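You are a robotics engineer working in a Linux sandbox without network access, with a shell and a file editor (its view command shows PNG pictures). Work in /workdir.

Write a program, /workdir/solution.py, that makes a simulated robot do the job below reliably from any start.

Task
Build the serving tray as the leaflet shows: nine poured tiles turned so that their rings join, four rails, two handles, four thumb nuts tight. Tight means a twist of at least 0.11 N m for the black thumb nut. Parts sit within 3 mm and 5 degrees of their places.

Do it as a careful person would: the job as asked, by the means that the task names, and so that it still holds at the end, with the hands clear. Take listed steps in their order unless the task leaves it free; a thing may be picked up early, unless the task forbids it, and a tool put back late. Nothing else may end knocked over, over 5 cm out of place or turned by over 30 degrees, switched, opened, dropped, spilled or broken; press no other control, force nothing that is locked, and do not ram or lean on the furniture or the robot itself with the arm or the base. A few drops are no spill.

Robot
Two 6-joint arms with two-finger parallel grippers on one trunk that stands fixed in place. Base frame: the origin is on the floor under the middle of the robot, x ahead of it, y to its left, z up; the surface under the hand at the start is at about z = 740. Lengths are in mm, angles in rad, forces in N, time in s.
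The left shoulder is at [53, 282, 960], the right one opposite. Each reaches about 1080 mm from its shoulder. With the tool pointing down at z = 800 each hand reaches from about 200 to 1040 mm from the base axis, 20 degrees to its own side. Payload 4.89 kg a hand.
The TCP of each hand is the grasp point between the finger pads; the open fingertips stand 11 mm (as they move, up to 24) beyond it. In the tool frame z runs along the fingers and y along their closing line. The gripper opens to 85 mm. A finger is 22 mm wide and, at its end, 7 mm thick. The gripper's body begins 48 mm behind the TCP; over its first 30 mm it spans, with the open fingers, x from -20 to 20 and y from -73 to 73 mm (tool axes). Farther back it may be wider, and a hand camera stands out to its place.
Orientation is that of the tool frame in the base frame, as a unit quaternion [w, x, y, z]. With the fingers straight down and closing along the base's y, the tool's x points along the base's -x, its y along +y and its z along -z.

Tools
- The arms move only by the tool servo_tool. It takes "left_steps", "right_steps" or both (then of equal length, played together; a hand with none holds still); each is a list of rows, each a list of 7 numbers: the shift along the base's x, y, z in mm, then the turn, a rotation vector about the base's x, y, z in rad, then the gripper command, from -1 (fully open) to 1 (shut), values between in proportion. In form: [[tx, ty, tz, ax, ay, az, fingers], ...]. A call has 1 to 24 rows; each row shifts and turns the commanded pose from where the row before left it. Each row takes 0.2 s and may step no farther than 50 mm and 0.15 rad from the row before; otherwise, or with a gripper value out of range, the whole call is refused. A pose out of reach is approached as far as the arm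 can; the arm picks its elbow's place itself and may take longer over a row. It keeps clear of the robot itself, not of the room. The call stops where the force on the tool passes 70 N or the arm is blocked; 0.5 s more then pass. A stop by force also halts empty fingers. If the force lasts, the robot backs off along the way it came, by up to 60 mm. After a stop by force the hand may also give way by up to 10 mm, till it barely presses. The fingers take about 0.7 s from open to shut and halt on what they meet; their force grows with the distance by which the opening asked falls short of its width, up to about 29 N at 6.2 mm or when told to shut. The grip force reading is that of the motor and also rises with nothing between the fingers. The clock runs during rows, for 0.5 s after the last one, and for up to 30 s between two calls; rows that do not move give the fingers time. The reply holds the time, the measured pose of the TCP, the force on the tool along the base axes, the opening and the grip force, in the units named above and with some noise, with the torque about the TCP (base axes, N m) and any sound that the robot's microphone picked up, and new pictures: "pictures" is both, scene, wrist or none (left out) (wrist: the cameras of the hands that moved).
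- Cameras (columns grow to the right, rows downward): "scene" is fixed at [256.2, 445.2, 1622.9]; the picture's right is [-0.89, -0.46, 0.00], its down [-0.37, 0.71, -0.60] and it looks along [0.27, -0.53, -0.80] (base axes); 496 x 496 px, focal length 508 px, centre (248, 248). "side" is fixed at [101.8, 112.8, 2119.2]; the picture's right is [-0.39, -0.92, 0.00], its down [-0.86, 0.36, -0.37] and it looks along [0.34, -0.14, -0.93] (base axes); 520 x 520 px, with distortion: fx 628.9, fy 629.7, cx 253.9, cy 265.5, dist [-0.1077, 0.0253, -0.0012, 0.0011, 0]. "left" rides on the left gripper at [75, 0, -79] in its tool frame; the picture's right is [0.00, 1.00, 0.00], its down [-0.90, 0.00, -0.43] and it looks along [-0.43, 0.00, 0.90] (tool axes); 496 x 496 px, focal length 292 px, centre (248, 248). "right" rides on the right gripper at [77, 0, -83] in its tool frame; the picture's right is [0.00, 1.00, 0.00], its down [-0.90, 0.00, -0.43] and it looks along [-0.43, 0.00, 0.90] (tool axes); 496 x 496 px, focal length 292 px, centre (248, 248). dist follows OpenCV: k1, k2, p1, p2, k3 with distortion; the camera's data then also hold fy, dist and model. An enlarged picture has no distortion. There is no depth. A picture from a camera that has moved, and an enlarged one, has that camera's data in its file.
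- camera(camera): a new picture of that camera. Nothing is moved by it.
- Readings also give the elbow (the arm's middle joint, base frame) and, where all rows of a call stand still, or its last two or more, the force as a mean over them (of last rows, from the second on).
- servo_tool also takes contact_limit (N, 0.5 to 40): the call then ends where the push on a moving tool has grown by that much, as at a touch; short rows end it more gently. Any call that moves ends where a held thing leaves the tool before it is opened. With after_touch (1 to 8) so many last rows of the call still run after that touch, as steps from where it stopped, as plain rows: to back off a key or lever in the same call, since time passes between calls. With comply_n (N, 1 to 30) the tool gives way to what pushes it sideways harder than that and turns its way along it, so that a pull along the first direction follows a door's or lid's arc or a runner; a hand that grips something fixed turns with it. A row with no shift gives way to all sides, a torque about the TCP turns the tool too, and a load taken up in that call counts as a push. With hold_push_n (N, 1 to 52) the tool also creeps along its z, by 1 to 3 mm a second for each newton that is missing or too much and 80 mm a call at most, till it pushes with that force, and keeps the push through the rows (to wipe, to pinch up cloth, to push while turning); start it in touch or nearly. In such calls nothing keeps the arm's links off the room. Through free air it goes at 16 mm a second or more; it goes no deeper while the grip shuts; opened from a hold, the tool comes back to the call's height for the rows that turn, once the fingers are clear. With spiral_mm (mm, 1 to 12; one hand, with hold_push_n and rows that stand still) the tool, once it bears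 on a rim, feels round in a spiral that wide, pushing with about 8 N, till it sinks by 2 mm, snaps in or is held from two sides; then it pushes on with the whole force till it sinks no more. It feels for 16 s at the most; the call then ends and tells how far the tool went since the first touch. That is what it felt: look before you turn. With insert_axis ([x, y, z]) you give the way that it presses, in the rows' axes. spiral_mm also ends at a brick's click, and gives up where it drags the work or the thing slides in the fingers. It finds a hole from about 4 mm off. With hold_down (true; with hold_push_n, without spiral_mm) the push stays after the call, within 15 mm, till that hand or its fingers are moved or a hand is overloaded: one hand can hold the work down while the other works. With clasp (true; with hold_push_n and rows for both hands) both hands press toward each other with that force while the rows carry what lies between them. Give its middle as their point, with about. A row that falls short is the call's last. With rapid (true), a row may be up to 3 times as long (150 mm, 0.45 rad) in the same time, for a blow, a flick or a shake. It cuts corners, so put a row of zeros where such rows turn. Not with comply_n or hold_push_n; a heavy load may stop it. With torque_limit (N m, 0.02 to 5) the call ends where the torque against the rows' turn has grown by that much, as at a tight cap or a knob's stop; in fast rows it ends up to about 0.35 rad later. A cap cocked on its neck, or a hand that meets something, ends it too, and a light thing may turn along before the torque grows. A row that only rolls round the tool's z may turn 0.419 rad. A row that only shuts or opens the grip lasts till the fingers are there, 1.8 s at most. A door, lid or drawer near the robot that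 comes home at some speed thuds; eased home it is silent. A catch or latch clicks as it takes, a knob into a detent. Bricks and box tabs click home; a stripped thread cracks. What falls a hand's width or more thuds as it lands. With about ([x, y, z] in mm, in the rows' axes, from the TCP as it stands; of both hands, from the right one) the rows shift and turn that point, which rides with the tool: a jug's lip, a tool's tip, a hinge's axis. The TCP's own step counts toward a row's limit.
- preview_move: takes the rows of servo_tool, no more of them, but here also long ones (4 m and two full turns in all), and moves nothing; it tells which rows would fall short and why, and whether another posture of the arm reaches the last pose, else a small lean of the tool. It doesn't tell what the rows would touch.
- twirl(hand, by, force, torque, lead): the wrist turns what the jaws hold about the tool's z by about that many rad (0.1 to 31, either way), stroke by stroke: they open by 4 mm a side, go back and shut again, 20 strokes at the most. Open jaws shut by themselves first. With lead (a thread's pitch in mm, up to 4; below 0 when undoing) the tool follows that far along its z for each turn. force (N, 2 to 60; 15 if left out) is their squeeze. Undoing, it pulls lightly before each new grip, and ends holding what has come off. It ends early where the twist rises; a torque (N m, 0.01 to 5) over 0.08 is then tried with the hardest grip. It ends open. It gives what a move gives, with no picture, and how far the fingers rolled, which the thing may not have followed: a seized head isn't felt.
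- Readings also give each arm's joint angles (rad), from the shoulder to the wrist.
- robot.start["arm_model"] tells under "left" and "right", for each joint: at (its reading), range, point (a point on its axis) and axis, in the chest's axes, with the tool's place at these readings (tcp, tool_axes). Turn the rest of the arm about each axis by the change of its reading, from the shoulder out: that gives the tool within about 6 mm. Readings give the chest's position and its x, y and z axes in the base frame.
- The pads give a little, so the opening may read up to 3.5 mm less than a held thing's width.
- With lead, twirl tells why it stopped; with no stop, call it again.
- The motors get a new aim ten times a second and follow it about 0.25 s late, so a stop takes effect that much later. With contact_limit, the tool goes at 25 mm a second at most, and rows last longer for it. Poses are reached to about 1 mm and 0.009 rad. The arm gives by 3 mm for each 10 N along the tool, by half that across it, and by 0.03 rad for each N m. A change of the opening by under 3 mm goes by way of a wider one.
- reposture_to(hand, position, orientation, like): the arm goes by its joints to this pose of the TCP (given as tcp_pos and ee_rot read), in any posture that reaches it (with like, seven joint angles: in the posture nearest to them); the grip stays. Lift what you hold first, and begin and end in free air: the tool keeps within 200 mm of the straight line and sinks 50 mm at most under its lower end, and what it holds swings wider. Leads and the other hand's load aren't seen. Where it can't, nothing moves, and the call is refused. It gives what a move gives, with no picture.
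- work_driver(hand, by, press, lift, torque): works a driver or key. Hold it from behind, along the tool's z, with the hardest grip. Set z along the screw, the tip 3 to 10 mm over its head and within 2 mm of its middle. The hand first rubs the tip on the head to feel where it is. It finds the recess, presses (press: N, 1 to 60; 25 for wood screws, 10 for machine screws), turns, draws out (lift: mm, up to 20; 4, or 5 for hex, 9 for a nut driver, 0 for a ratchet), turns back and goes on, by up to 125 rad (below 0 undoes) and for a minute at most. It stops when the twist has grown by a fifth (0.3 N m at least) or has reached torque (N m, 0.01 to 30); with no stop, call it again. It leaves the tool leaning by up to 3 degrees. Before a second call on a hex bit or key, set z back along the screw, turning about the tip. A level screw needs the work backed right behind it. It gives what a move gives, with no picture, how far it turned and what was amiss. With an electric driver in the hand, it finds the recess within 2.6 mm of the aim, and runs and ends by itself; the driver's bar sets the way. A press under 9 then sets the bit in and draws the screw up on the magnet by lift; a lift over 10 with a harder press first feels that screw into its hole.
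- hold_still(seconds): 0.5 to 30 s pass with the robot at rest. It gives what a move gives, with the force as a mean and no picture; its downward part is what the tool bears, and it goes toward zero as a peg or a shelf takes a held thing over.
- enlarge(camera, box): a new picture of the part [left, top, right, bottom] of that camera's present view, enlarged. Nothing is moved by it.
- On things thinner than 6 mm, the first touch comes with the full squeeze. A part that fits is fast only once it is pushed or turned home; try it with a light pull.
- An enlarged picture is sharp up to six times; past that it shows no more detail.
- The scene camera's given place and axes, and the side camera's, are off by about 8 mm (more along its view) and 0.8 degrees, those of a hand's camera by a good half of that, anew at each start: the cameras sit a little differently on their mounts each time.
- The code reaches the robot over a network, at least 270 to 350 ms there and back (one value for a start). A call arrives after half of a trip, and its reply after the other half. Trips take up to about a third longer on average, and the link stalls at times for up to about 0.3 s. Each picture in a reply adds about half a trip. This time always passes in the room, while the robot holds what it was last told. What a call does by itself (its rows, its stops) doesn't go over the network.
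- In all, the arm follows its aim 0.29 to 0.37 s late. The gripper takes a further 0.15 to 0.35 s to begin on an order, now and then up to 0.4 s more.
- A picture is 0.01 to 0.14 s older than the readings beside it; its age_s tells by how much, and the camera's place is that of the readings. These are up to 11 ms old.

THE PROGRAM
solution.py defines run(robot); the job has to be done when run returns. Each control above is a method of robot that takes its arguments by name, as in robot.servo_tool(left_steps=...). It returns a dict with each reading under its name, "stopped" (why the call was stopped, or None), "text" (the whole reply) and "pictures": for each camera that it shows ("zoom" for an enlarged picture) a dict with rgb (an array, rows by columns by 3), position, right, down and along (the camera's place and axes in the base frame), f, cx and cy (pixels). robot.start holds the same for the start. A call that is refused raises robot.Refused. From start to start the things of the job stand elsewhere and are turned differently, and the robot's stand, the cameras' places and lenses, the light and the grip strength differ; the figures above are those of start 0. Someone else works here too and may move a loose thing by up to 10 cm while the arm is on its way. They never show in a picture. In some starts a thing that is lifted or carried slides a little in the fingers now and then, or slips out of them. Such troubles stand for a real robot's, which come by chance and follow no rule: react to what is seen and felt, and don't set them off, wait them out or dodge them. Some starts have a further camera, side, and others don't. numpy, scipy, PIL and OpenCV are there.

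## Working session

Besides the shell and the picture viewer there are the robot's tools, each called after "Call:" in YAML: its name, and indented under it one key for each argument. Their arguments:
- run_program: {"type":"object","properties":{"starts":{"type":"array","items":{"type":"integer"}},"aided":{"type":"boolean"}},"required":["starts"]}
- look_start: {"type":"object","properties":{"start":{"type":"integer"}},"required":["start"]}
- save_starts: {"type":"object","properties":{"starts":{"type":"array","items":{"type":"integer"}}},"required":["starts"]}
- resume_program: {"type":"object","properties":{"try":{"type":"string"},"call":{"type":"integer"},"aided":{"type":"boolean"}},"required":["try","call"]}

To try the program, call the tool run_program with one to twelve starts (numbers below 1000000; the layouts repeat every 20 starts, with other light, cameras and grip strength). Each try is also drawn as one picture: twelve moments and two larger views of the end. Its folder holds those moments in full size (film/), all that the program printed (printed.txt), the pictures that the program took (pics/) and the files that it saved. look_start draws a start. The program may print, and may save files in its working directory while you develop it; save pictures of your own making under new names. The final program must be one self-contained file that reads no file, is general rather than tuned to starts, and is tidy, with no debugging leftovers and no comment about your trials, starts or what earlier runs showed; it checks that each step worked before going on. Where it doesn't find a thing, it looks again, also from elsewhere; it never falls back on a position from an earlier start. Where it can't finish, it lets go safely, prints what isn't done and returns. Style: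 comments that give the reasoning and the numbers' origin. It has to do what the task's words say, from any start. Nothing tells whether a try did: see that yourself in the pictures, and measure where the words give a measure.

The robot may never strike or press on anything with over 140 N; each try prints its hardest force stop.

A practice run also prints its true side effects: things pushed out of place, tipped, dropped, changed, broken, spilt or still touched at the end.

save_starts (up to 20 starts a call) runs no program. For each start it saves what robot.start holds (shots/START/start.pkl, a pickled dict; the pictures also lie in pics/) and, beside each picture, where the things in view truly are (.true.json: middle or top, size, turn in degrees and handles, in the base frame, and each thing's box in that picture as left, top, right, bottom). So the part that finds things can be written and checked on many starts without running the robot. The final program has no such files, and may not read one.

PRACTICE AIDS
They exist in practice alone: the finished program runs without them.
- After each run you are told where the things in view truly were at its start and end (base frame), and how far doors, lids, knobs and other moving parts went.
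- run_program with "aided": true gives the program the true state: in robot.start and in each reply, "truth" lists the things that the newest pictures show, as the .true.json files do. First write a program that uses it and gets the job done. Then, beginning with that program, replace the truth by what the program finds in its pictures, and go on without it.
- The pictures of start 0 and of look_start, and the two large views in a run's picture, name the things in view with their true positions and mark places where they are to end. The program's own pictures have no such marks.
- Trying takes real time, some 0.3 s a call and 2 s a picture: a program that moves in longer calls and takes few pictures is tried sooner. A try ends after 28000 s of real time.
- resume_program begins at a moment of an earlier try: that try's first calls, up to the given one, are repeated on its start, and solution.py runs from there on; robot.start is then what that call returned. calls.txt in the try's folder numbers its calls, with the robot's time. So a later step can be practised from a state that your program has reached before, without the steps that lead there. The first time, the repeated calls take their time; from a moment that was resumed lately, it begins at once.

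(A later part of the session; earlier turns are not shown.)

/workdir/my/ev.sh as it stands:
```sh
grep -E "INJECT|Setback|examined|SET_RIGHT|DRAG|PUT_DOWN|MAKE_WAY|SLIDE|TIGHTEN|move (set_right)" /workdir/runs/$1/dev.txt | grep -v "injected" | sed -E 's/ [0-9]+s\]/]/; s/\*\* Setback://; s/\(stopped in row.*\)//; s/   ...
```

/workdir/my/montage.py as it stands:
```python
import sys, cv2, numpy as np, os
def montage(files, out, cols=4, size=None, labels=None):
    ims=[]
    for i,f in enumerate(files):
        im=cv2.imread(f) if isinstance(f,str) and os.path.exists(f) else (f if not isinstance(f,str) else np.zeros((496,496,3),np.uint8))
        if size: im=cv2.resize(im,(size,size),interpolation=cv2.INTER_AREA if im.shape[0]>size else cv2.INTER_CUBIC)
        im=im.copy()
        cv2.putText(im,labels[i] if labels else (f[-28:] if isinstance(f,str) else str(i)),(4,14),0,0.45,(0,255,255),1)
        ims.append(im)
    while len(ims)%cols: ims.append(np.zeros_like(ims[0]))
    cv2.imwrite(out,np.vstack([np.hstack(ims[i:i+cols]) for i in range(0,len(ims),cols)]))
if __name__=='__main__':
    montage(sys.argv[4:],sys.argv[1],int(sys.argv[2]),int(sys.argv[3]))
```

```bash
cd /workdir && sed -n 290,540p src/e_job.py; cat src/dev.py src/x5.py src/x10.py
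```

```text
            arm.move(pose(way) @ arm.aim, step=np.clip(np.linalg.norm(way) / 20, 1, 6), hold_push_n=4)
        arm.go(raised(arm.aim, 20))

    def drag(self, part):
        """Slides a part that the fingers cannot get round to where they can."""
        kind, boxes = part.kind, self.obstacles(part)
        outline = plane_points(part.T, *kind.half, 8).reshape(-1, 3)

        def gap(points):
            return min(box_gaps(points, *box)[0].min() for box in boxes)

        ways = []
        for way in np.concatenate([length * CIRCLE[::2] for length in (30, 70, 120, 180)]):
            swept = np.concatenate([outline + t * way for t in np.linspace(0, 1, 12)])
            if (self.table.is_free(outline + way, 10) and self.table.beside_clutter(swept).min() > min(
                    3, self.table.beside_clutter(outline).min() - 1)
                    and self.table.gap_to_tall(swept) > min(5, self.table.gap_to_tall(outline) - 1)):
                pushes_others = gap(swept) < min(3, gap(outline) - 0.5)
                ways.append((np.linalg.norm(way) / 30 + 10 * pushes_others + max(15 - gap(outline + way), 0)
                             + self.luck(), way))
        top = pose(part.grip_line()[:3, 3] + UP * (4.5 if kind is HANDLE else kind.height / 2))
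        for _, way in sorted(ways, key=lambda option: option[0]):
            for lean, arm, angle in itertools.product((0, 0.3, -0.3, 0.55, -0.55), self.arms, np.arange(-5, 6) / 2):
                tool = top @ tool_over(0, angle, lean, 0)
                path = [pose(t * way) @ tool for t in (0, 0.3, 0.6, 1)]
                if all(arm.reaches(T) and self.room(T, 0, part) > 0.5 for T in path):
                    self.loose.remove(part)
                    self.slide(arm, tool, way)
                    raise Lost(Part(kind, pose(way) @ part.T), f"the {kind.name} had to be dragged clear")
        raise Trouble(f"the {kind.name} cannot be got at")

    # ---- fitting the parts

    def line_up(self, arm, slot, height):
        """Brings the load to that height above its place. Returns the tool's pose for the place itself."""
        kind = arm.load.kind
        self.carry(arm, raised(self.base @ slot @ inverse(arm.held), height + 12))
        self.check_hold(arm)
        goal = self.base @ slot @ inverse(arm.held)
        keys = corners(arm.held, *((STUD, 0) if kind.long else (20, 20) if kind.cell else (0, 0)))
        arm.go(raised(goal, height), rest=2)
        arm.settle(raised(goal, height), keys, 0.65 if kind.long else 0.5)
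        return goal

    def lay_tile(self, arm, slot):
        """Lowers the tile till it, or the fingertips, bear on something, and lets it go."""
        floor = max(self.under_fingers(slot @ inverse(arm.held)) - arm.held[2, 3] + tip_length(50), 0)
        goal = self.line_up(arm, slot, max(floor, RIB) + 2)
        arm.move(raised(goal, floor - 2), step=2, contact_limit=3)
        if arm.stopped and "left the tool" in arm.stopped:
            raise Trouble("the tile slipped out")
        self.let_go(arm)

    def work_down(self, arm, goal, height, first):
        """Wiggles the load under a light push, toward `first` to begin with, till it is down to that height."""
        second = np.cross(UP, first)
        for size in (1.0, 1.5, 2.0):
            if arm.T[2, 3] < goal[2, 3] + height:
                break
            here = at_height(goal, arm.aim[2, 3])
            shifts = (first, second, -first, -second, 0 * first)
            arm.move(*[pose(size * shift) @ here for shift in shifts], step=size / 2.5, hold_push_n=5)
        return arm.T[2, 3] < goal[2, 3] + height

    def slip_on(self, arm, slot):
        """Lowers a rail or handle over its two studs and all the way down, so that it cannot jam halfway."""
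        kind = arm.load.kind
        entry = STUD_TIP - slot[2, 3] - 9 * (kind is HIGH_RAIL)
        for _ in range(3):
            goal = self.line_up(arm, slot, entry + 1.5)
            arm.move(raised(goal, entry - 4), step=2, contact_limit=6)
            if arm.T[2, 3] < goal[2, 3] + entry - 2.5:
                break
            arm.go(raised(goal, entry + 8), step=5)
        else:
            raise Trouble(f"the {kind.name} does not go over its studs")
        # The holes have 0.5 mm of play. Kept outward, a rail misses the ribs and leaves room for the next.
        outward = self.base[:3, :2] @ slot[:2, 3] / STUD
        goal = pose(0.6 * outward * (kind in RAILS)) @ goal
        arm.move(raised(goal, entry - 6), raised(goal, -1.5), step=3, contact_limit=4)
        self.check_grip(arm)
        self.work_down(arm, goal, 1.5, outward)
        self.let_go(arm)

    def screw_on(self, arm, slot):
        """Lowers the nut over its stud's plain tip onto the thread, which begins 6 mm above its seat."""
        entry = STUD_TIP - slot[2, 3]
        goal = self.line_up(arm, slot, entry + 1.5)
        arm.move(raised(goal, entry - 5.5), step=1, contact_limit=3)
        self.check_grip(arm)
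        if not self.work_down(arm, goal, entry - 3, self.base[:3, 0]):
            raise Trouble("the thumb nut does not go over its stud")
        self.let_go(arm)
        self.tighten(arm, slot)

    def tighten(self, arm, slot):
        """Turns the nut on this stud till it is tight: six turns at 1 mm a turn, two at a time."""
        seat = (self.base @ slot)[:3, 3] + UP * (NUT.tips[0] + tip_length(NUT.width))
        # The hand lags behind the nut as it turns, so it is set to the nut's height anew each time.
        for height in (6, 4, 2, 0.3, 0, 0):
            arm.move(pose(seat + height * UP, yaw_of(arm.aim), DOWN), step=3, contact_limit=4)
            arm.read(self.robot.twirl(hand=arm.name, by=4 * np.pi, force=15, torque=TWIST, lead=1.0))
            arm.aim = arm.T
            arm.set_opening(max(arm.width, NUT.width + 10))
            if "torque asked for" in str(arm.stopped):
                return
        raise Lost(Part(NUT, self.base @ slot), "the thumb nut does not get tight")

    def misfit(self, kind, slot, T):
        """How far (mm) the part's corners are from their places, sideways and in height."""
        half = kind.half * (kind is not NUT)
        off = corners(inverse(self.base @ slot) @ T, *half) - corners(np.eye(4), *half)
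        return np.linalg.norm(off[:, :2], axis=1).max(), np.abs(off[:, 2]).max()

    def sits(self, views, kind, slot):
        """Whether the views show the part in that place, and a tile turned the right way."""
        T, good = fit_rim(views, self.base @ slot, kind.rim(), spread(kind, 1, 1, 1, 0.5, 1, 0.01 + (kind is not NUT)))
        return good > 0.6 and max(self.misfit(kind, slot, T)) < 2 and (not kind.cell or is_turned_so(views[-1], kind, T))

    def inspect(self, step, slot, part=None):
        """Checks that the part is in its place, and counts the step as done. A tile that is nearly so is rubbed in."""
        kind, tray = step[0], Tray([*self.tray.done, step])
        if part is None:
            arm = self.active
            arm.go(raised(arm.aim, 15))
            views = [arm.look(corners(self.base @ slot, *(kind.half + 8), kind.height)), self.look_at_base(tray)]
        if part is not None or not self.sits(views, kind, slot):
            part = part or Part(kind, self.base @ slot)
            for tries_left in (2, 1, 0):
                if not self.examine(part):
                    raise Lost(part, f"the {kind.name} is not in its place")
                aside, high = self.misfit(kind, slot, part.T)
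                if max(aside, high) < 2.2 and part.kind is kind:
                    break
                if not (kind.cell and aside < 12 and tries_left):
                    part.sure = True
                    self.loose.append(part)
                    raise Trouble(f"the {kind.name} does not sit in its place")
                way = (self.base @ slot - part.T)[:3, 3] * [1, 1, 0]
                top = pose(apply(part.T, UP * kind.height)) @ tool_over(0, 0, 0, 0)
                self.slide(self.active, top, way * (1 + 2 / max(np.linalg.norm(way), 0.1)))
                self.look_at_base(tray)
                part.T = self.base @ slot
        self.tray, self.setbacks = tray, 0
        self.todo = [other for other in self.todo if other is not step]

    def finish_in_place(self, part):
        """If the part has dropped into or onto a place of its own, finishes that step. Returns whether it has."""
        kind = part.kind
        for step, slot in self.places(kind) if kind is self.todo[0][0] else []:
            aside, high = self.misfit(kind, slot, part.T)
            if kind is NUT and aside < 4 and high < 12:
                grasp = Grasp(NUT, 0, NUT.tips[0], 6, 0)
                ways = [(cost + (arm is not self.active), arm, spun) for arm in self.arms
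                        for cost, other, spun in self.ways_in(arm, NUT, grasp) if other is step]
                if not ways:
                    raise Trouble("neither arm gets to the thumb nut on its stud")
                _, arm, slot = min(ways, key=lambda way: way[0])
                self.use(arm)
                self.look_at_studs(arm, slot, [0])
                self.loose.remove(part)
                arm.set_opening(grasp.opening)
                self.travel(arm, raised(self.base @ slot @ grasp.T, 22))
                self.tighten(arm, slot)
                self.inspect(step, slot)
                return True
            if kind is not NUT and max(aside, high) < (12 if kind.cell else 3) and not part.sure:
                self.loose.remove(part)
                self.inspect(step, slot, part)
                return True
        return False

    # ---- the whole

    def fit_next(self):
        """Does the next step, or else something that brings it nearer."""
        kind = self.todo[0][0]
        if self.lacks(kind):
            self.search(kind, self.base[:3, 3])
        # The sort of a rail is sure only after a close look.
        parts = [p for p in self.loose if p.kind is kind or (p.kind in alike(kind) and not p.sure)]
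        stray = next((p for p in self.loose if self.is_stray(p)), None)
        if stray:
            if self.finish_in_place(stray):
                return
            if stray.kind.long or (stray.kind is NUT and tilt_of(stray.T) > 0.8):
                return self.set_right(stray)
            kind, parts = stray.kind, [stray]
        elif not parts:
            # One rail too many is of the other sort, so it has landed upside down: the one that was found last.
            return self.set_right([p for p in self.loose if p.kind in alike(kind)][-1])
        plan = self.plan(kind, parts) if kind is self.todo[0][0] else None
        if plan is None:
            self.setbacks += 1
            return self.make_way(kind, parts)
        arm, part, grasp, step, slot = plan
        if arm is not self.active or not self.tray.done:
            self.use(arm)
            self.look_at_base(self.tray)
            self.use(arm)
        if not kind.cell:
            self.look_at_studs(arm, slot, [0] if kind is NUT else [-STUD, STUD])
        self.pick(arm, part, grasp, [kind])
        (self.lay_tile if kind.cell else self.screw_on if kind is NUT else self.slip_on)(arm, slot)
        self.inspect(step, slot)

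    def free_hand(self, arm):
        """Gets the hand empty and clear. Returns the part that has slipped out of it, if any."""
        slipped = None
        if arm.load:
            slipped = Part(arm.load.kind, arm.T @ arm.held)
            arm.move(raised(arm.aim, 15), step=4, contact_limit=10)
            if not arm.is_empty():
                slipped = self.put_down(arm)
            arm.load = None
        elif arm.fingers > 0.9 and not arm.is_empty():
            self.let_go(arm)
        arm.go(at_height(arm.aim, max(arm.aim[2, 3], self.table.z + 120)), within=20)
        arm.set_opening(85)
        return slipped

    def recover(self, trouble):
        """Gets back to a known state: the hand empty and clear, and the base and all parts located."""
        lost = self.free_hand(self.active) or (trouble.part if isinstance(trouble, Lost) else None)
        self.look_at_base(self.tray)
        if lost and self.lacks(lost.kind):
            self.search(lost.kind, lost.T[:3, 3])

    def build(self):
        """Works through the steps, and gets over setbacks as long as that leads on."""
        trouble = None
        while self.todo:
            try:
                if trouble:
                    self.recover(trouble)
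                trouble = None
                self.fit_next()
            except (Trouble, self.robot.Refused) as new:
                print(f"Setback: {new}.")
                trouble, self.setbacks = new, self.setbacks + 1
            if self.setbacks > 15:
                raise Trouble("too many setbacks in a row")

    def leave(self):
        for arm in self.arms:
            self.free_hand(arm)
            self.park(arm)

import pickle, time, traceback, sys
np.set_printoptions(precision=2, suppress=True, linewidth=200)
class Recorder:
    def __init__(s, robot):
        s._r=robot; s.start=robot.start; s.Refused=robot.Refused; s.log=[('start',{},robot.start)]; s.t=0
    def __getattr__(s, name):
        f=getattr(s._r,name)
        def call(**kw):
            r=f(**kw); s.log.append((name,kw,r)); s.t=r.get('time_s',s.t)
            for p in r.get('pictures',{}).values(): p['index']=len(s.log)-1
            if name=='twirl': h=kw['hand']; say('    twirl',kw['by'],'->',r[h+'_tcp_pos'],r[h+'_grip_width'],r[h+'_moment'],r['text'].split('chest axes')[1].split('\n',1)[1].replace('\n','; '))
            return r
        return call
    def save(s):
        out=[]
        for n,kw,r in s.log:
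            r=dict(r); r['pictures']={k:dict(v,rgb=cv2.imencode('.jpg',v['rgb'],[cv2.IMWRITE_JPEG_QUALITY,97,cv2.IMWRITE_JPEG_SAMPLING_FACTOR,cv2.IMWRITE_JPEG_SAMPLING_FACTOR_444])[1]) for k,v in r.get('pictures',{}).items()}
            out.append((n,kw,r))
        pickle.dump((out,NOTES),open('log.pkl','wb'))
NOTES=[]; REC=[None]; JOB=[None]
import builtins
LINES=[]
def say(*w): LINES.append(' '.join(map(str,[f'[{len(REC[0].log)-1} {REC[0].t:.0f}s]',*w])))
def print(*w): say('**',*w); BRIEF.append(f'[{len(REC[0].log)-1}] '+('DROP' if 'left the tool' in str(w) else ' '.join(map(str,w)).replace('Setback: ','').replace('the ','').replace('is not where it was','moved')[:60]))
BRIEF=[]; NB=7
def d6(A,B):
    d=inverse(A)@B; return f'{d[:3,3].round(1)} {np.degrees(rotvec(d[:3,:3])).round(1)}'
def wrapit(owner,name,after=None,before=None):
    f=owner[name] if isinstance(owner,dict) else getattr(owner,name)
    def g(*a,**k):
        caller=sys._getframe(1)
        while caller.f_code.co_name.startswith('<'): caller=caller.f_back
        c=caller.f_code.co_name
        b=before(c,*a,**k) if before else None
        r=f(*a,**k)
        if after: after(c,b,r,*a,**k)
        return r
    if isinstance(owner,dict): owner[name]=g
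    else: setattr(owner,name,g)
def _vi(c,b,r,s,picture,mount=np.zeros(6),tt=0.0): s.index=picture.get('index',0); s.mount=np.array(mount); s.tt=tt
wrapit(View,'__init__',_vi)
def _fr(c,b,r,views,T,rim,spread,reach=3.0,pivot=None):
    kind=next((k.name for k in KINDS if k.rim() is rim),'stud' if rim is STUD_RIM else 'tray')
    NOTES.append(dict(tag=c,kind=kind,views=[(v.index,v.mount) for v in views],T0=T,T=r[0],good=r[1],spread=spread,reach=reach,pivot=pivot))
    say('    rim',c,kind,d6(T,r[0]) if pivot is None else d6(pivot,r[0]@inverse(T)@pivot),f'g{r[1]:.2f}',f'like {likeness(views[0],KIND_[kind],r[0],0. if KIND_[kind].cell else 6.)[0]:.2f}' if kind in KIND_ and c!='check_hold' else '')
KIND_={k.name:k for k in KINDS}
wrapit(globals(),'fit_rim',_fr)
def _cl(c,b,r,views,kind,T,*a,**k):
    if c!='find_parts': say('    climb',c,kind.name,d6(T,r[1]),f'{r[0]:.2f}')
wrapit(globals(),'climb',_cl)
def _rb(c,b,r,views,base,*a,**k):
    say('    ribs',c,len(views),d6(base,r[0]),'n',r[2],(r[1]*[1,1,1,1e3,1e3,1e3]).round(2) if 'mount' in k else '')
wrapit(globals(),'fit_ribs',_rb)
def _mv(c,b,r,arm,*goals,**k):
    if ('contact_limit' in k or not r or 'hold_push_n' in k) and goals: say('    move',c,'free' if r else 'STOP '+arm.stopped[12:75],'off',(arm.T-goals[-1])[:3,3].round(1),'F',arm.force,'M',arm.moment,'w',arm.width)
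wrapit(Arm,'move',_mv)
wrapit(Arm,'settle',lambda c,b,r,*a,**k: say('    settled',round(r,2),'calls',len(REC[0].log)-b),lambda c,*a,**k: len(REC[0].log))
wrapit(Job,'pick',lambda c,b,r,s,arm,*a: say('    picked w',arm.width,arm.held[:3,3]),lambda c,s,arm,part,g,*a: say('PICK',part.kind.name,arm.name,part.T[:3,3].round(),'yaw',round(np.degrees(yaw_of(part.T@g.T))),'tilt',round(np.degrees(tilt_of(part.T))),'tips',g.tips,'open',g.opening,'room',round(s.room(part.T@g.T,g.opening,part),1)))
wrapit(Job,'line_up',None,lambda c,s,arm,slot,h: say('  line_up',slot[:3,3].round(),'yaw',round(np.degrees(yaw_of(s.base@slot@inverse(arm.held)))),'h',round(h,1)))
wrapit(Job,'work_down',lambda c,b,r,s,arm,goal,*a: say('    down',r,round(arm.T[2,3]-goal[2,3],1),'calls',len(REC[0].log)-b),lambda c,*a,**k: len(REC[0].log))
wrapit(Job,'misfit',lambda c,b,r,*a: c!='finish_in_place' and say('    misfit',np.round(r,1)))
def _ev(c,b,r,view,kind,known): view.known=[(p.kind.name,p.T) for p in known]
wrapit(globals(),'evidence',_ev)
def _fb(c,b,r,views,signs,kind,T):
    NOTES.append(dict(tag='body',kind=kind.name,views=[(v.index,v.mount) for v in views],tts=[v.tt for v in views],known=views[0].known,T0=T,T=r))
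    say('    body',kind.name,r[:3,3].round(1),'roll',round(np.degrees(roll_of(r))),'pitch',round(np.degrees(r[2,0])),[shares(v,s,kind,r).round(2).tolist() for v,s in zip(views,signs)])
wrapit(globals(),'fit_body',_fb)
wrapit(globals(),'find_patches',lambda c,b,r,*a: say('    patches',[(p.T[:2,3].round().tolist(),round(float(p.score),2)) for p in r[:5]]))
wrapit(globals(),'shares',lambda c,b,r,v,s,k,T: c in('pick','suspects') and say('    shares',c,k.name,r.round(2)))
for n_ in ('search','examine','make_way','put_down','recover','find_base','slide','drag','set_right','tighten'):
    wrapit(Job,n_,(lambda c,b,r,s,*a: say('  examined',r,a[0].kind.name,a[0].T[:3,3].round(1),'tilt',round(np.degrees(tilt_of(a[0].T))),'roll',round(np.degrees(roll_of(a[0].T))),'on table',s.is_on_table(a[0]))) if n_=='examine' else None,lambda c,s,*a,n_=n_: say(' ',n_.upper()))
def _ts(c,b,r,s,found):
    NOTES.append(dict(tag='prepared',index=len(REC[0].log)-1,base=s.base,mounts=[a.mount for a in s.arms],loose=[(p.kind.name,p.T,p.score) for p in s.loose],table=dict(vars(s.table),points=None)))
    say('STOCK base',s.base[:3,3],round(np.degrees(yaw_of(s.base)),1),'foot',s.table.foot,{k.name:[round(float(p.score),2) for p in s.loose if p.kind is k] for k in KINDS})
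wrapit(Job,'take_stock',_ts)
def run(robot):
    rec=REC[0]=Recorder(robot)
    try: experiment(rec)
    except Exception as e: say(traceback.format_exc()); BRIEF.append('EXC '+repr(e)[:90])
    finally:
        rec.save(); open('dev.txt','w').write('\n'.join(LINES)+'\n')
        builtins.print('left to do:',len(JOB[0].todo) if JOB[0] else '?','|',' '.join(BRIEF[:NB]+BRIEF[NB:][-1:]))
def experiment(robot):
    job=JOB[0]=Job(robot)
    job.prepare()
    if SKIP_TILES: job.todo=job.todo[9:]
    job.build()
    job.leave()
    say('DONE')
SKIP_TILES=False
# dev: drop parts on purpose to exercise the recovery
def experiment(robot):
    job=JOB[0]=Job(robot)
    job.prepare()
    job.todo=job.todo[:17]
    rng=np.random.default_rng(int(abs(robot.start['left_tcp_pos'][1])*10+abs(robot.start['right_tcp_pos'][0])*1000))
    dropped=set()
    plain=Job.line_up
    def line_up(s,arm,slot,height):
        key=len(s.todo)
        if key not in dropped and key in (14,9,8,6,5,4,3,2,1):
            dropped.add(key)
            goal=raised(s.base@slot@inverse(arm.held),height+12)
            f=rng.choice([rng.uniform(0.1,0.6),rng.uniform(0.6,1.0),rng.uniform(0.85,1.0)])
            mid=between(at_height(arm.aim,goal[2,3]+5),goal,f)
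            roll=rng.choice([0,0,0.5,-0.5])
            s.carry(arm,raised(mid,10*abs(roll)))
            if roll: arm.go(nudged(arm.aim,[0,0,0,roll,0,0]))
            say('INJECT drop',arm.load.kind.name,'f',round(f,2),'roll',roll,'bottom',round((arm.T@arm.held)[2,3]-s.table.z)); BRIEF.append(f'<{arm.load.kind.name}>')
            arm.grip(arm.width+10); arm.go(pose(arm.aim[:3,3]+UP*30,yaw_of(arm.aim),DOWN)); arm.grip(0)
            raise Trouble('injected')
        return plain(s,arm,slot,height)
    Job.line_up=line_up
    job.build()
    job.leave()
    say('DONE')
NB=0
```

```bash
cd /workdir && cat my/offline.py && cat my/show.py && sh my/ev.sh 020_start27 | head -70
```

```text
from show import *
class FakeRobot:
    def __init__(s,start): s.start=start
def job_from(run):
    log,notes=loadlog(runname(run))
    start=dict(log[0][2]); start['pictures']={k:dict(v,rgb=cv2.imdecode(v['rgb'],1)) for k,v in start['pictures'].items()}
    n=[n for n in notes if isinstance(n,dict) and n['tag']=='prepared'][0]
    job=Job(FakeRobot(start)); job.base=n['base']
    for a,m in zip(job.arms,n['mounts']): a.mount=m
    job.table=Table(n["table"]["z"]); vars(job.table).update({k:v for k,v in n['table'].items() if k!='points'})
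    job.loose=[Part(KIND[k],T,s) for k,T,s in n['loose']]
    return job
def draw_map(job,scale=1.0):
    t=job.table; im=np.zeros(t.seen.shape+(3,),np.uint8); im[t.seen]=90; im[t.bare]=170; im[t.clutter<=0]=(0,0,200)
    im[int((t.foot-t.x[0])/3),t.boards]=(255,0,0)
    im=cv2.resize(im,None,fx=3*scale,fy=3*scale,interpolation=cv2.INTER_NEAREST)
    def poly(T,half,c): 
        p=corners(T,*half)[[0,1,3,2]]; cv2.polylines(im,[np.int32(np.c_[(p[:,1]-t.y[0]),(p[:,0]-t.x[0])]*scale)],True,c,1)
    poly(job.base,(101,101),(0,255,255))
    for p in job.loose: poly(p.T,p.kind.half,(0,120,0) if p.kind.cell else (0,0,0))
    return im[::-1,::-1].copy()
def sweeps(run):
    """(view, is_first_of_arm) of the first survey, by the logged whole pictures taken high up"""
    log,notes=loadlog(runname(run)); out=[]; mounts={}
    txt=open(f'/workdir/runs/{runname(run)}/dev.txt').read().split('\n')
    import re
    ms=[np.array(list(map(float,l.split('[')[-1].strip(' ]').split())))/[1,1,1,1e3,1e3,1e3] for l in txt if 'ribs calibrate 9' in l][-2:]
    idx=[int(l[1:].split()[0]) for l in txt if 'ribs calibrate 9' in l][-2:]
    for h,m,i0 in zip(('left','right'),ms,idx):
        i=i0+1; first=True
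        while i<len(log):
            n,kw,r=log[i]; i+=1
            if n=='servo_tool':
                if h+'_steps' not in kw: break
                last=r; continue
            if n!='camera': break
            v=View(pic(log,i-1),m)
            if v.eye[2]<1090: break
            w,x,y,z=last[h+'_ee_rot']; T=pose(last[h+'_tcp_pos'],axes=Rotation.from_quat([x,y,z,w]).as_matrix())
            v.hide_beyond(corners(T,12,42.5,11)); v.index=i-1; out.append((v,first)); first=False
    return out
import sys; sys.path.insert(0,'/workdir/my')
import sol; sys.modules['a_core']=sol
from sol import *
from lg import *
np.set_printoptions(legacy='1.25')
KIND={k.name:k for k in KINDS}
def runname(r): return r if '_' in str(r) else sorted(glob.glob(f'/workdir/runs/*_start{r}'))[-1].split('/')[-1]
def draw(im,view,pts,c):
    for u,v in view.project(pts): 
        if abs(u)<5000 and abs(v)<5000: cv2.circle(im,(int(u*8-4),int(v*8-4)),8,c,-1,cv2.LINE_AA,3)
def rim_of(name): return KIND[name].rim() if name in KIND else STUD_RIM if name=='stud' else Tray(STEPS[:9]).rim()
def tile(run,i,size=400,gain=1.3,cache={}):
    run=runname(run)
    if run not in cache: cache[run]=loadlog(run)
    log,notes=cache[run]
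    while not log[i][2].get('pictures'): i-=1
    im=bgr(pic(log,i)['rgb']*gain)
    ns=[n for n in notes if isinstance(n,dict) and any(v[0]==i for v in n.get('views',[]))]
    for n,c in zip(ns[-2:],[(0,255,0),(0,0,255)]):
        v=View(pic(log,i),[m for j,m in n['views'] if j==i][0]); draw(im,v,apply(n['T'],rim_of(n['kind'])[0]),c)
    im=cv2.resize(im,(size,size),interpolation=cv2.INTER_AREA)
    cv2.putText(im,f'{run[9:]}:{i} '+(f"{ns[-1]['tag']} {ns[-1]['kind']}" if ns else ''),(4,14),0,.45,(0,255,255),1); return im
if __name__=='__main__':
    # show.py cols size run:i,i,i run:a-b
    ims=[]; size=int(sys.argv[2])
    for a in sys.argv[3:]:
        r,l=a.split(':')
        for x in l.split(','):
            if '-' in x:
                log,_=loadlog(runname(r)); lo,hi=map(int,x.split('-')); ims+=[tile(r,i,size) for i in range(lo,min(hi+1,len(log))) if log[i][2].get('pictures')]
            else: ims.append(tile(r,int(x),size))
    grid(ims,'/workdir/my/o.png',int(sys.argv[1]))
[121] INJECT drop edge tile f 0.85 roll -0.5 bottom 39
[136] examined True edge tile [549. -57.6 756.5] tilt 1 roll -1 on table False
[151] MAKE_WAY
[159] PUT_DOWN
[207] the right arm was stopped .
[219] examined False corner tile [586.2 -52.6 749.7] tilt 21 roll -21 on table False
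[225] examined False corner tile [558.1 83.7 752.8] tilt 23 roll 3 on table False
[231] examined False corner tile [526.4 20. 749.1] tilt 10 roll 2 on table False
[237] examined False corner tile [589.4 74. 752.2] tilt 7 roll -7 on table False
[243] examined False corner tile [638.4 20.2 752.4] tilt 1 roll 0 on table False
[251] examined False corner tile [644.5 20.5 752.4] tilt 2 roll -1 on table False
[257] examined False corner tile [585.5 73.3 752.6] tilt 2 roll 1 on table False
[263] examined False corner tile [520.7 47.8 752.9] tilt 26 roll -21 on table False
[271] examined False corner tile [516.9 5.9 749.2] tilt 28 roll -8 on table False
[277] examined False corner tile [526.2 53.7 755.8] tilt 27 roll -26 on table False
[286] examined False corner tile [542.3 74.3 757. ] tilt 8 roll 3 on table False
[292] examined False corner tile [593.7 -38.9 747. ] tilt 18 roll -17 on table False
[300] examined False corner tile [587.3 89. 747.1] tilt 32 roll -22 on table False
[306] examined False corner tile [602.7 -37.8 743.9] tilt 49 roll -49 on table False
[314] examined False corner tile [656.2 18.5 745.7] tilt 27 roll -18 on table False
[320] examined False corner tile [602.2 74.8 748.6] tilt 37 roll -12 on table False
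[333] examined False corner tile [532. -32.5 752.8] tilt 1 roll -1 on table False
[339] examined False corner tile [521. 15.9 747.2] tilt 59 roll -19 on table False
[345] examined False corner tile [586.6 -49.7 747.4] tilt 26 roll -21 on table False
[353] examined False corner tile [654.9 19.9 748.3] tilt 29 roll -22 on table False
[359] no corner tile is to be found.
[370] examined False corner tile [585.3 -48.6 749.2] tilt 31 roll -27 on table False
[376] examined False corner tile [587.8 89.4 749.6] tilt 29 roll -18 on table False
[382] examined False corner tile [526.9 20.3 748.5] tilt 11 roll -2 on table False
[388] examined False corner tile [654.9 19.1 748.1] tilt 30 roll -23 on table False
[396] examined False corner tile [555.6 -43.2 751.6] tilt 28 roll -28 on table False
[402] examined False corner tile [585. 73.4 752.8] tilt 1 roll 1 on table False
[410] examined False corner tile [543.1 74.3 757.5] tilt 15 roll -15 on table False
[416] examined False corner tile [515.1 9.9 751.5] tilt 22 roll -7 on table False
[425] examined True corner tile [534.1 67.2 758.1] tilt 11 roll 0 on table False
[431] examined True corner tile [533.7 67.4 759.2] tilt 12 roll 3 on table False
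[431] SLIDE
[443] examined True corner tile [532.5 73.8 753.1] tilt 1 roll 0 on table False
[452] the right arm was stopped .
[464] examined True corner tile [ 842.1 -343. 740.2] tilt 0 roll 0 on table True
[493] INJECT drop corner tile f 0.34 roll 0.5 bottom 44
[508] examined True corner tile [ 525.5 -202.4 740.2] tilt 0 roll 0 on table True
[533] INJECT drop lower rail f 0.94 roll -0.5 bottom 68
[548] examined True lower rail [405.7 44.7 750.2] tilt 90 roll 90 on table True
[548] SET_RIGHT
[552] move set_right free off [-0.4 0.7 -0.1] F [-0.15 0.09 -0.66] M [0.01 0. 0.01] w 17.8
[552] PUT_DOWN
[559] the lower rail has been laid down anew.
[570] examined True lower rail [347.8 48.1 740.2] tilt 0 roll 0 on table True
[623] INJECT drop upper rail f 0.55 roll 0.0 bottom 50
[638] examined True upper rail [591.9 183.3 740.2] tilt 0 roll 0 on table True
[674] INJECT drop upper rail f 0.94 roll 0.0 bottom 48
[689] examined True upper rail [585.1 -56.2 762.3] tilt 2 roll -2 on table False
[689] SET_RIGHT
[693] move set_right free off [0.5 1. 1.5] F [ 0. -0.18 -0.3 ] M [-0.01 -0.02 0.01] w 19.9
[693] PUT_DOWN
[729] INJECT drop handle f 0.89 roll 0.5 bottom 67
[744] examined True handle [ 600. -118.2 750.6] tilt 101 roll -101 on table True
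[744] SET_RIGHT
[748] move set_right free off [-0.5 -0.8 0.8] F [ 0.14 0.09 -0.61] M [-0.01 -0.01 0.02] w 10.3
[748] PUT_DOWN
[754] the handle has been laid down anew.
[766] examined True handle [ 471.6 -243.9 740.2] tilt 0 roll 0 on table True
[806] INJECT drop handle f 0.55 roll 0.0 bottom 60
[821] examined True handle [ 534.8 -148.3 740.2] tilt 0 roll 0 on table True
[856] INJECT drop thumb nut f 0.66 roll -0.5 bottom 68
[884] TIGHTEN
[908] INJECT drop thumb nut f 0.34 roll 0.5 bottom 69
[915] MAKE_WAY
[921] PUT_DOWN
```

```bash
cd /workdir && cat my/lg.py; sed -n '/^\[195/,/^\[226/p' runs/020_start27/dev.txt | cut -c1-170 | head -50; python3 my/show.py 3 400 020_start27:205-216,359-366
```

```text
import pickle, cv2, numpy as np, sys, glob
sys.path.insert(0,'/workdir/my')
from montage import montage
np.set_printoptions(precision=2, suppress=True, linewidth=200)
def loadlog(run):
    log,notes=pickle.load(open(f'/workdir/runs/{run}/log.pkl','rb'))
    return log,notes
def pic(log,i,name=None):
    ps=log[i][2]['pictures']; p=ps[name] if name else list(ps.values())[0]
    return dict(p,rgb=cv2.imdecode(p['rgb'],1))
def bgr(a): return np.ascontiguousarray(np.clip(np.nan_to_num(a),0,255).astype(np.uint8)[:,:,::-1])
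def ortho(view,T,hx,hy,step,grid=5,gain=1.3,label=''):
    from a_core import plane_points
    im=bgr(view.sample(plane_points(T,hx,hy,step))*gain)
    n0=round(hx/step); n1=round(hy/step); ov=im.copy()
    if grid:
        for k in np.arange(-int(hx/grid),int(hx/grid)+1)*grid:
            r=int(round(n0+k/step)); cv2.line(ov,(0,r),(im.shape[1],r),(255,255,0),1); cv2.putText(im,f'{k:g}',(2,r-2),0,.35,(255,255,0),1)
        for k in np.arange(-int(hy/grid),int(hy/grid)+1)*grid:
            c=int(round(n1+k/step)); cv2.line(ov,(c,0),(c,im.shape[0]),(255,255,0),1); cv2.putText(im,f'{k:g}',(c+2,im.shape[0]-3),0,.35,(255,255,0),1)
        im=cv2.addWeighted(im,.75,ov,.25,0)
    cv2.putText(im,label,(30,14),0,.45,(0,255,255),1)
    return im
def grid(ims,out,cols):
    h=max(i.shape[0] for i in ims); w=max(i.shape[1] for i in ims)
    ims=[cv2.copyMakeBorder(i,0,h-i.shape[0],0,w-i.shape[1],0) for i in ims]
    while len(ims)%cols: ims.append(np.zeros_like(ims[0]))
    cv2.imwrite(out,np.vstack([np.hstack(ims[i:i+cols]) for i in range(0,len(ims),cols)]))
sys.path.insert(0,'/workdir/src')
def plot(series,h=150,w=1500,lim=None,label='',marks=()):
    im=np.full((h,w,3),255,np.uint8); series=[np.asarray(s,float) for s in series]
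    lo,hi=lim or (min(s.min() for s in series),max(s.max() for s in series))
    Y=lambda v:(h-8-(np.asarray(v)-lo)/(hi-lo+1e-9)*(h-16)).astype(int); n=len(series[0]); X=(50+np.arange(n)*(w-60)/max(n-1,1)).astype(int)
    for v in np.linspace(lo,hi,5): cv2.line(im,(50,int(Y(v))),(w,int(Y(v))),(220,220,220),1); cv2.putText(im,f'{v:.3g}',(2,int(Y(v))+3),0,.35,(0,0,0),1)
    for i,t in marks: cv2.line(im,(X[i],0),(X[i],h),(200,200,0),1); cv2.putText(im,t,(X[i]+2,h-2),0,.4,(0,0,0),1)
    for s,c in zip(series,[(0,0,255),(0,150,0),(255,0,0),(0,0,0)]):
        p=np.stack([X,Y(s)],1).astype(np.int32); cv2.polylines(im,[p],False,c,1)
        for q in p: cv2.circle(im,tuple(map(int,q)),2,c,-1)
    cv2.putText(im,label,(60,12),0,.45,(0,0,0),1); return im
def tri(obs):
    A=np.zeros((3,3)); b=np.zeros(3)
    for v,uv in obs:
        r=v.rays(np.array(uv,float)); r/=np.linalg.norm(r); M=np.eye(3)-np.outer(r,r); A+=M; b+=M@v.eye
    return np.linalg.solve(A,b)
def survey(r):
    from a_core import View
    log,notes=loadlog(('008' if r<30 else '009')+f'_start{r}'); N=notes[-1]
    return [View(pic(log,n[2]),N[n[1]]) for n in notes[:-1] if n[0]=='survey'],N
[195 466s]     settled 0.48 calls 5
[196 468s]     move lay_tile STOP ow 4 (right hand): the force on the tool changed by as much as  off [-0.2 -0.2  1.6] F [ 0.33 -0.8   1.78] M [-0.03 -0.02  0.01] w 50.0
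[201 476s]     climb look_at_base base [0. 0. 0.] [0.  0.  0.6] 0.87
[201 476s]     ribs look_at_base 1 [0.2 0.  0. ] [ 0.   0.  -0.6] n 12 
[201 476s]     rim sits corner tile [0.5 0.  0.3] [ 0.1  0.3 -0. ] g0.97 like 0.65
[201 476s]     misfit [0.5 0.5]
[201 476s] PICK corner tile right [ 620. -138.  740.] yaw 15 tilt 0 tips 4 open 62 room 18.3
[203 481s]     rim pick corner tile [ 0.5  0.6 -0. ] [-0.  -0.   0.3] g1.00 like 0.67
[205 486s]     move close_on free off [-0.3  0.1  0.3] F [-0.06 -0.16  0.17] M [-0.01 -0.03  0.03] w 62.0
[206 488s]     picked w 49.9 [-0.22  0.   25.3 ]
[206 488s]   line_up [-53.  53.   0.] yaw 0 h 7.5
[207 492s]     move go STOP ow 16 (right hand): the held thing left the tool; the commanded off [ 0.4 -1.1  4.1] F [-0.24  1.12 -0.1 ] M [ 0.02 -0.03  0.01] w 19.6
[207 492s] ** Setback: the right arm was stopped (stopped in row 16 (right hand): the held thing left the tool; the commanded pose is now the measured one).
[207 492s]   RECOVER
[208 495s]     move free_hand free off [-0.1  0.   0.6] F [ 0.17 -0.01 -0.13] M [-0.01 -0.01  0.  ] w 0.0
[211 500s]     climb look_at_base base [0. 0. 0.] [0.  0.  0.6] 0.84
[211 500s]     ribs look_at_base 1 [-0.   0.2  0. ] [ 0.   0.  -0.5] n 8 
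[211 500s]   SEARCH
[213 505s]   EXAMINE
[219 519s]     climb examine corner tile [-5.3 -3.7  9.5] [-20.5  -1.6   3.5] 0.50
[219 519s]     rim examine corner tile [-0.4 -1.5  0.5] [ 0.7 -1.1 -3.5] g0.39 like 0.61
[219 519s]   examined False corner tile [586.2 -52.6 749.7] tilt 21 roll -21 on table False
[219 519s]   EXAMINE
[225 531s]     climb examine corner tile [-2.1  0.1 12.6] [ 3.7 22.2 -4. ] 0.48
[225 531s]     rim examine corner tile [-0.4 -0.7 -1.8] [ 4.   3.7 -2.6] g0.32 like 0.66
[225 531s]   examined False corner tile [558.1  83.7 752.8] tilt 23 roll 3 on table False
[225 531s]   EXAMINE
[231 543s]     climb examine corner tile [0.7 0.  8.9] [ 1.7 10.3 -0.2] 0.39
[231 543s]   examined False corner tile [526.4  20.  749.1] tilt 10 roll 2 on table False
[231 543s]   EXAMINE
[237 555s]     climb examine corner tile [ 0.  0. 12.] [-6.9 -0.4  6.9] 0.37
[237 555s]   examined False corner tile [589.4  74.  752.2] tilt 7 roll -7 on table False
[237 555s]   EXAMINE
[243 566s]     climb examine corner tile [ 3.  -1.6 10.2] [-3.4 -2.   3.5] 0.42
[243 566s]     rim examine corner tile [ 1.1 -1.8  1.8] [ 3.6  3.2 -3.6] g0.95 like 0.28
[243 566s]   examined False corner tile [638.4  20.2 752.4] tilt 1 roll 0 on table False
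[245 571s]   EXAMINE
[251 586s]     climb examine corner tile [-3.  0. 12.] [1.7 1.8 3.4] 0.43
[251 586s]     rim examine corner tile [-1.2 -0.1  0.1] [-3.1 -1.  -4.8] g0.62 like 0.27
[251 586s]   examined False corner tile [644.5  20.5 752.4] tilt 2 roll -1 on table False
[251 586s]   EXAMINE
[257 598s]     climb examine corner tile [ 0.  -0.7 14.9] [13.7  0.2 -1.7] 0.43
[257 598s]     rim examine corner tile [-5.2 -1.3 -2.3] [-13.1  -1.8   0.1] g0.89 like 0.05
[257 598s]   examined False corner tile [585.5  73.3 752.6] tilt 2 roll 1 on table False
[257 598s]   EXAMINE
[263 610s]     climb examine corner tile [-0.2 -5.7 12.7] [-20.5 -15.5   1.1] 0.43
[263 610s]     rim examine corner tile [ 3.1 -2.8 -2.2] [-0.3  0.6  4.5] g0.29 like 0.56
[263 610s]   examined False corner tile [520.7  47.8 752.9] tilt 26 roll -21 on table False
[265 614s]   EXAMINE
[271 629s]     climb examine corner tile [-1.1 -0.4  9. ] [-6.9 27.5  0. ] 0.46
```

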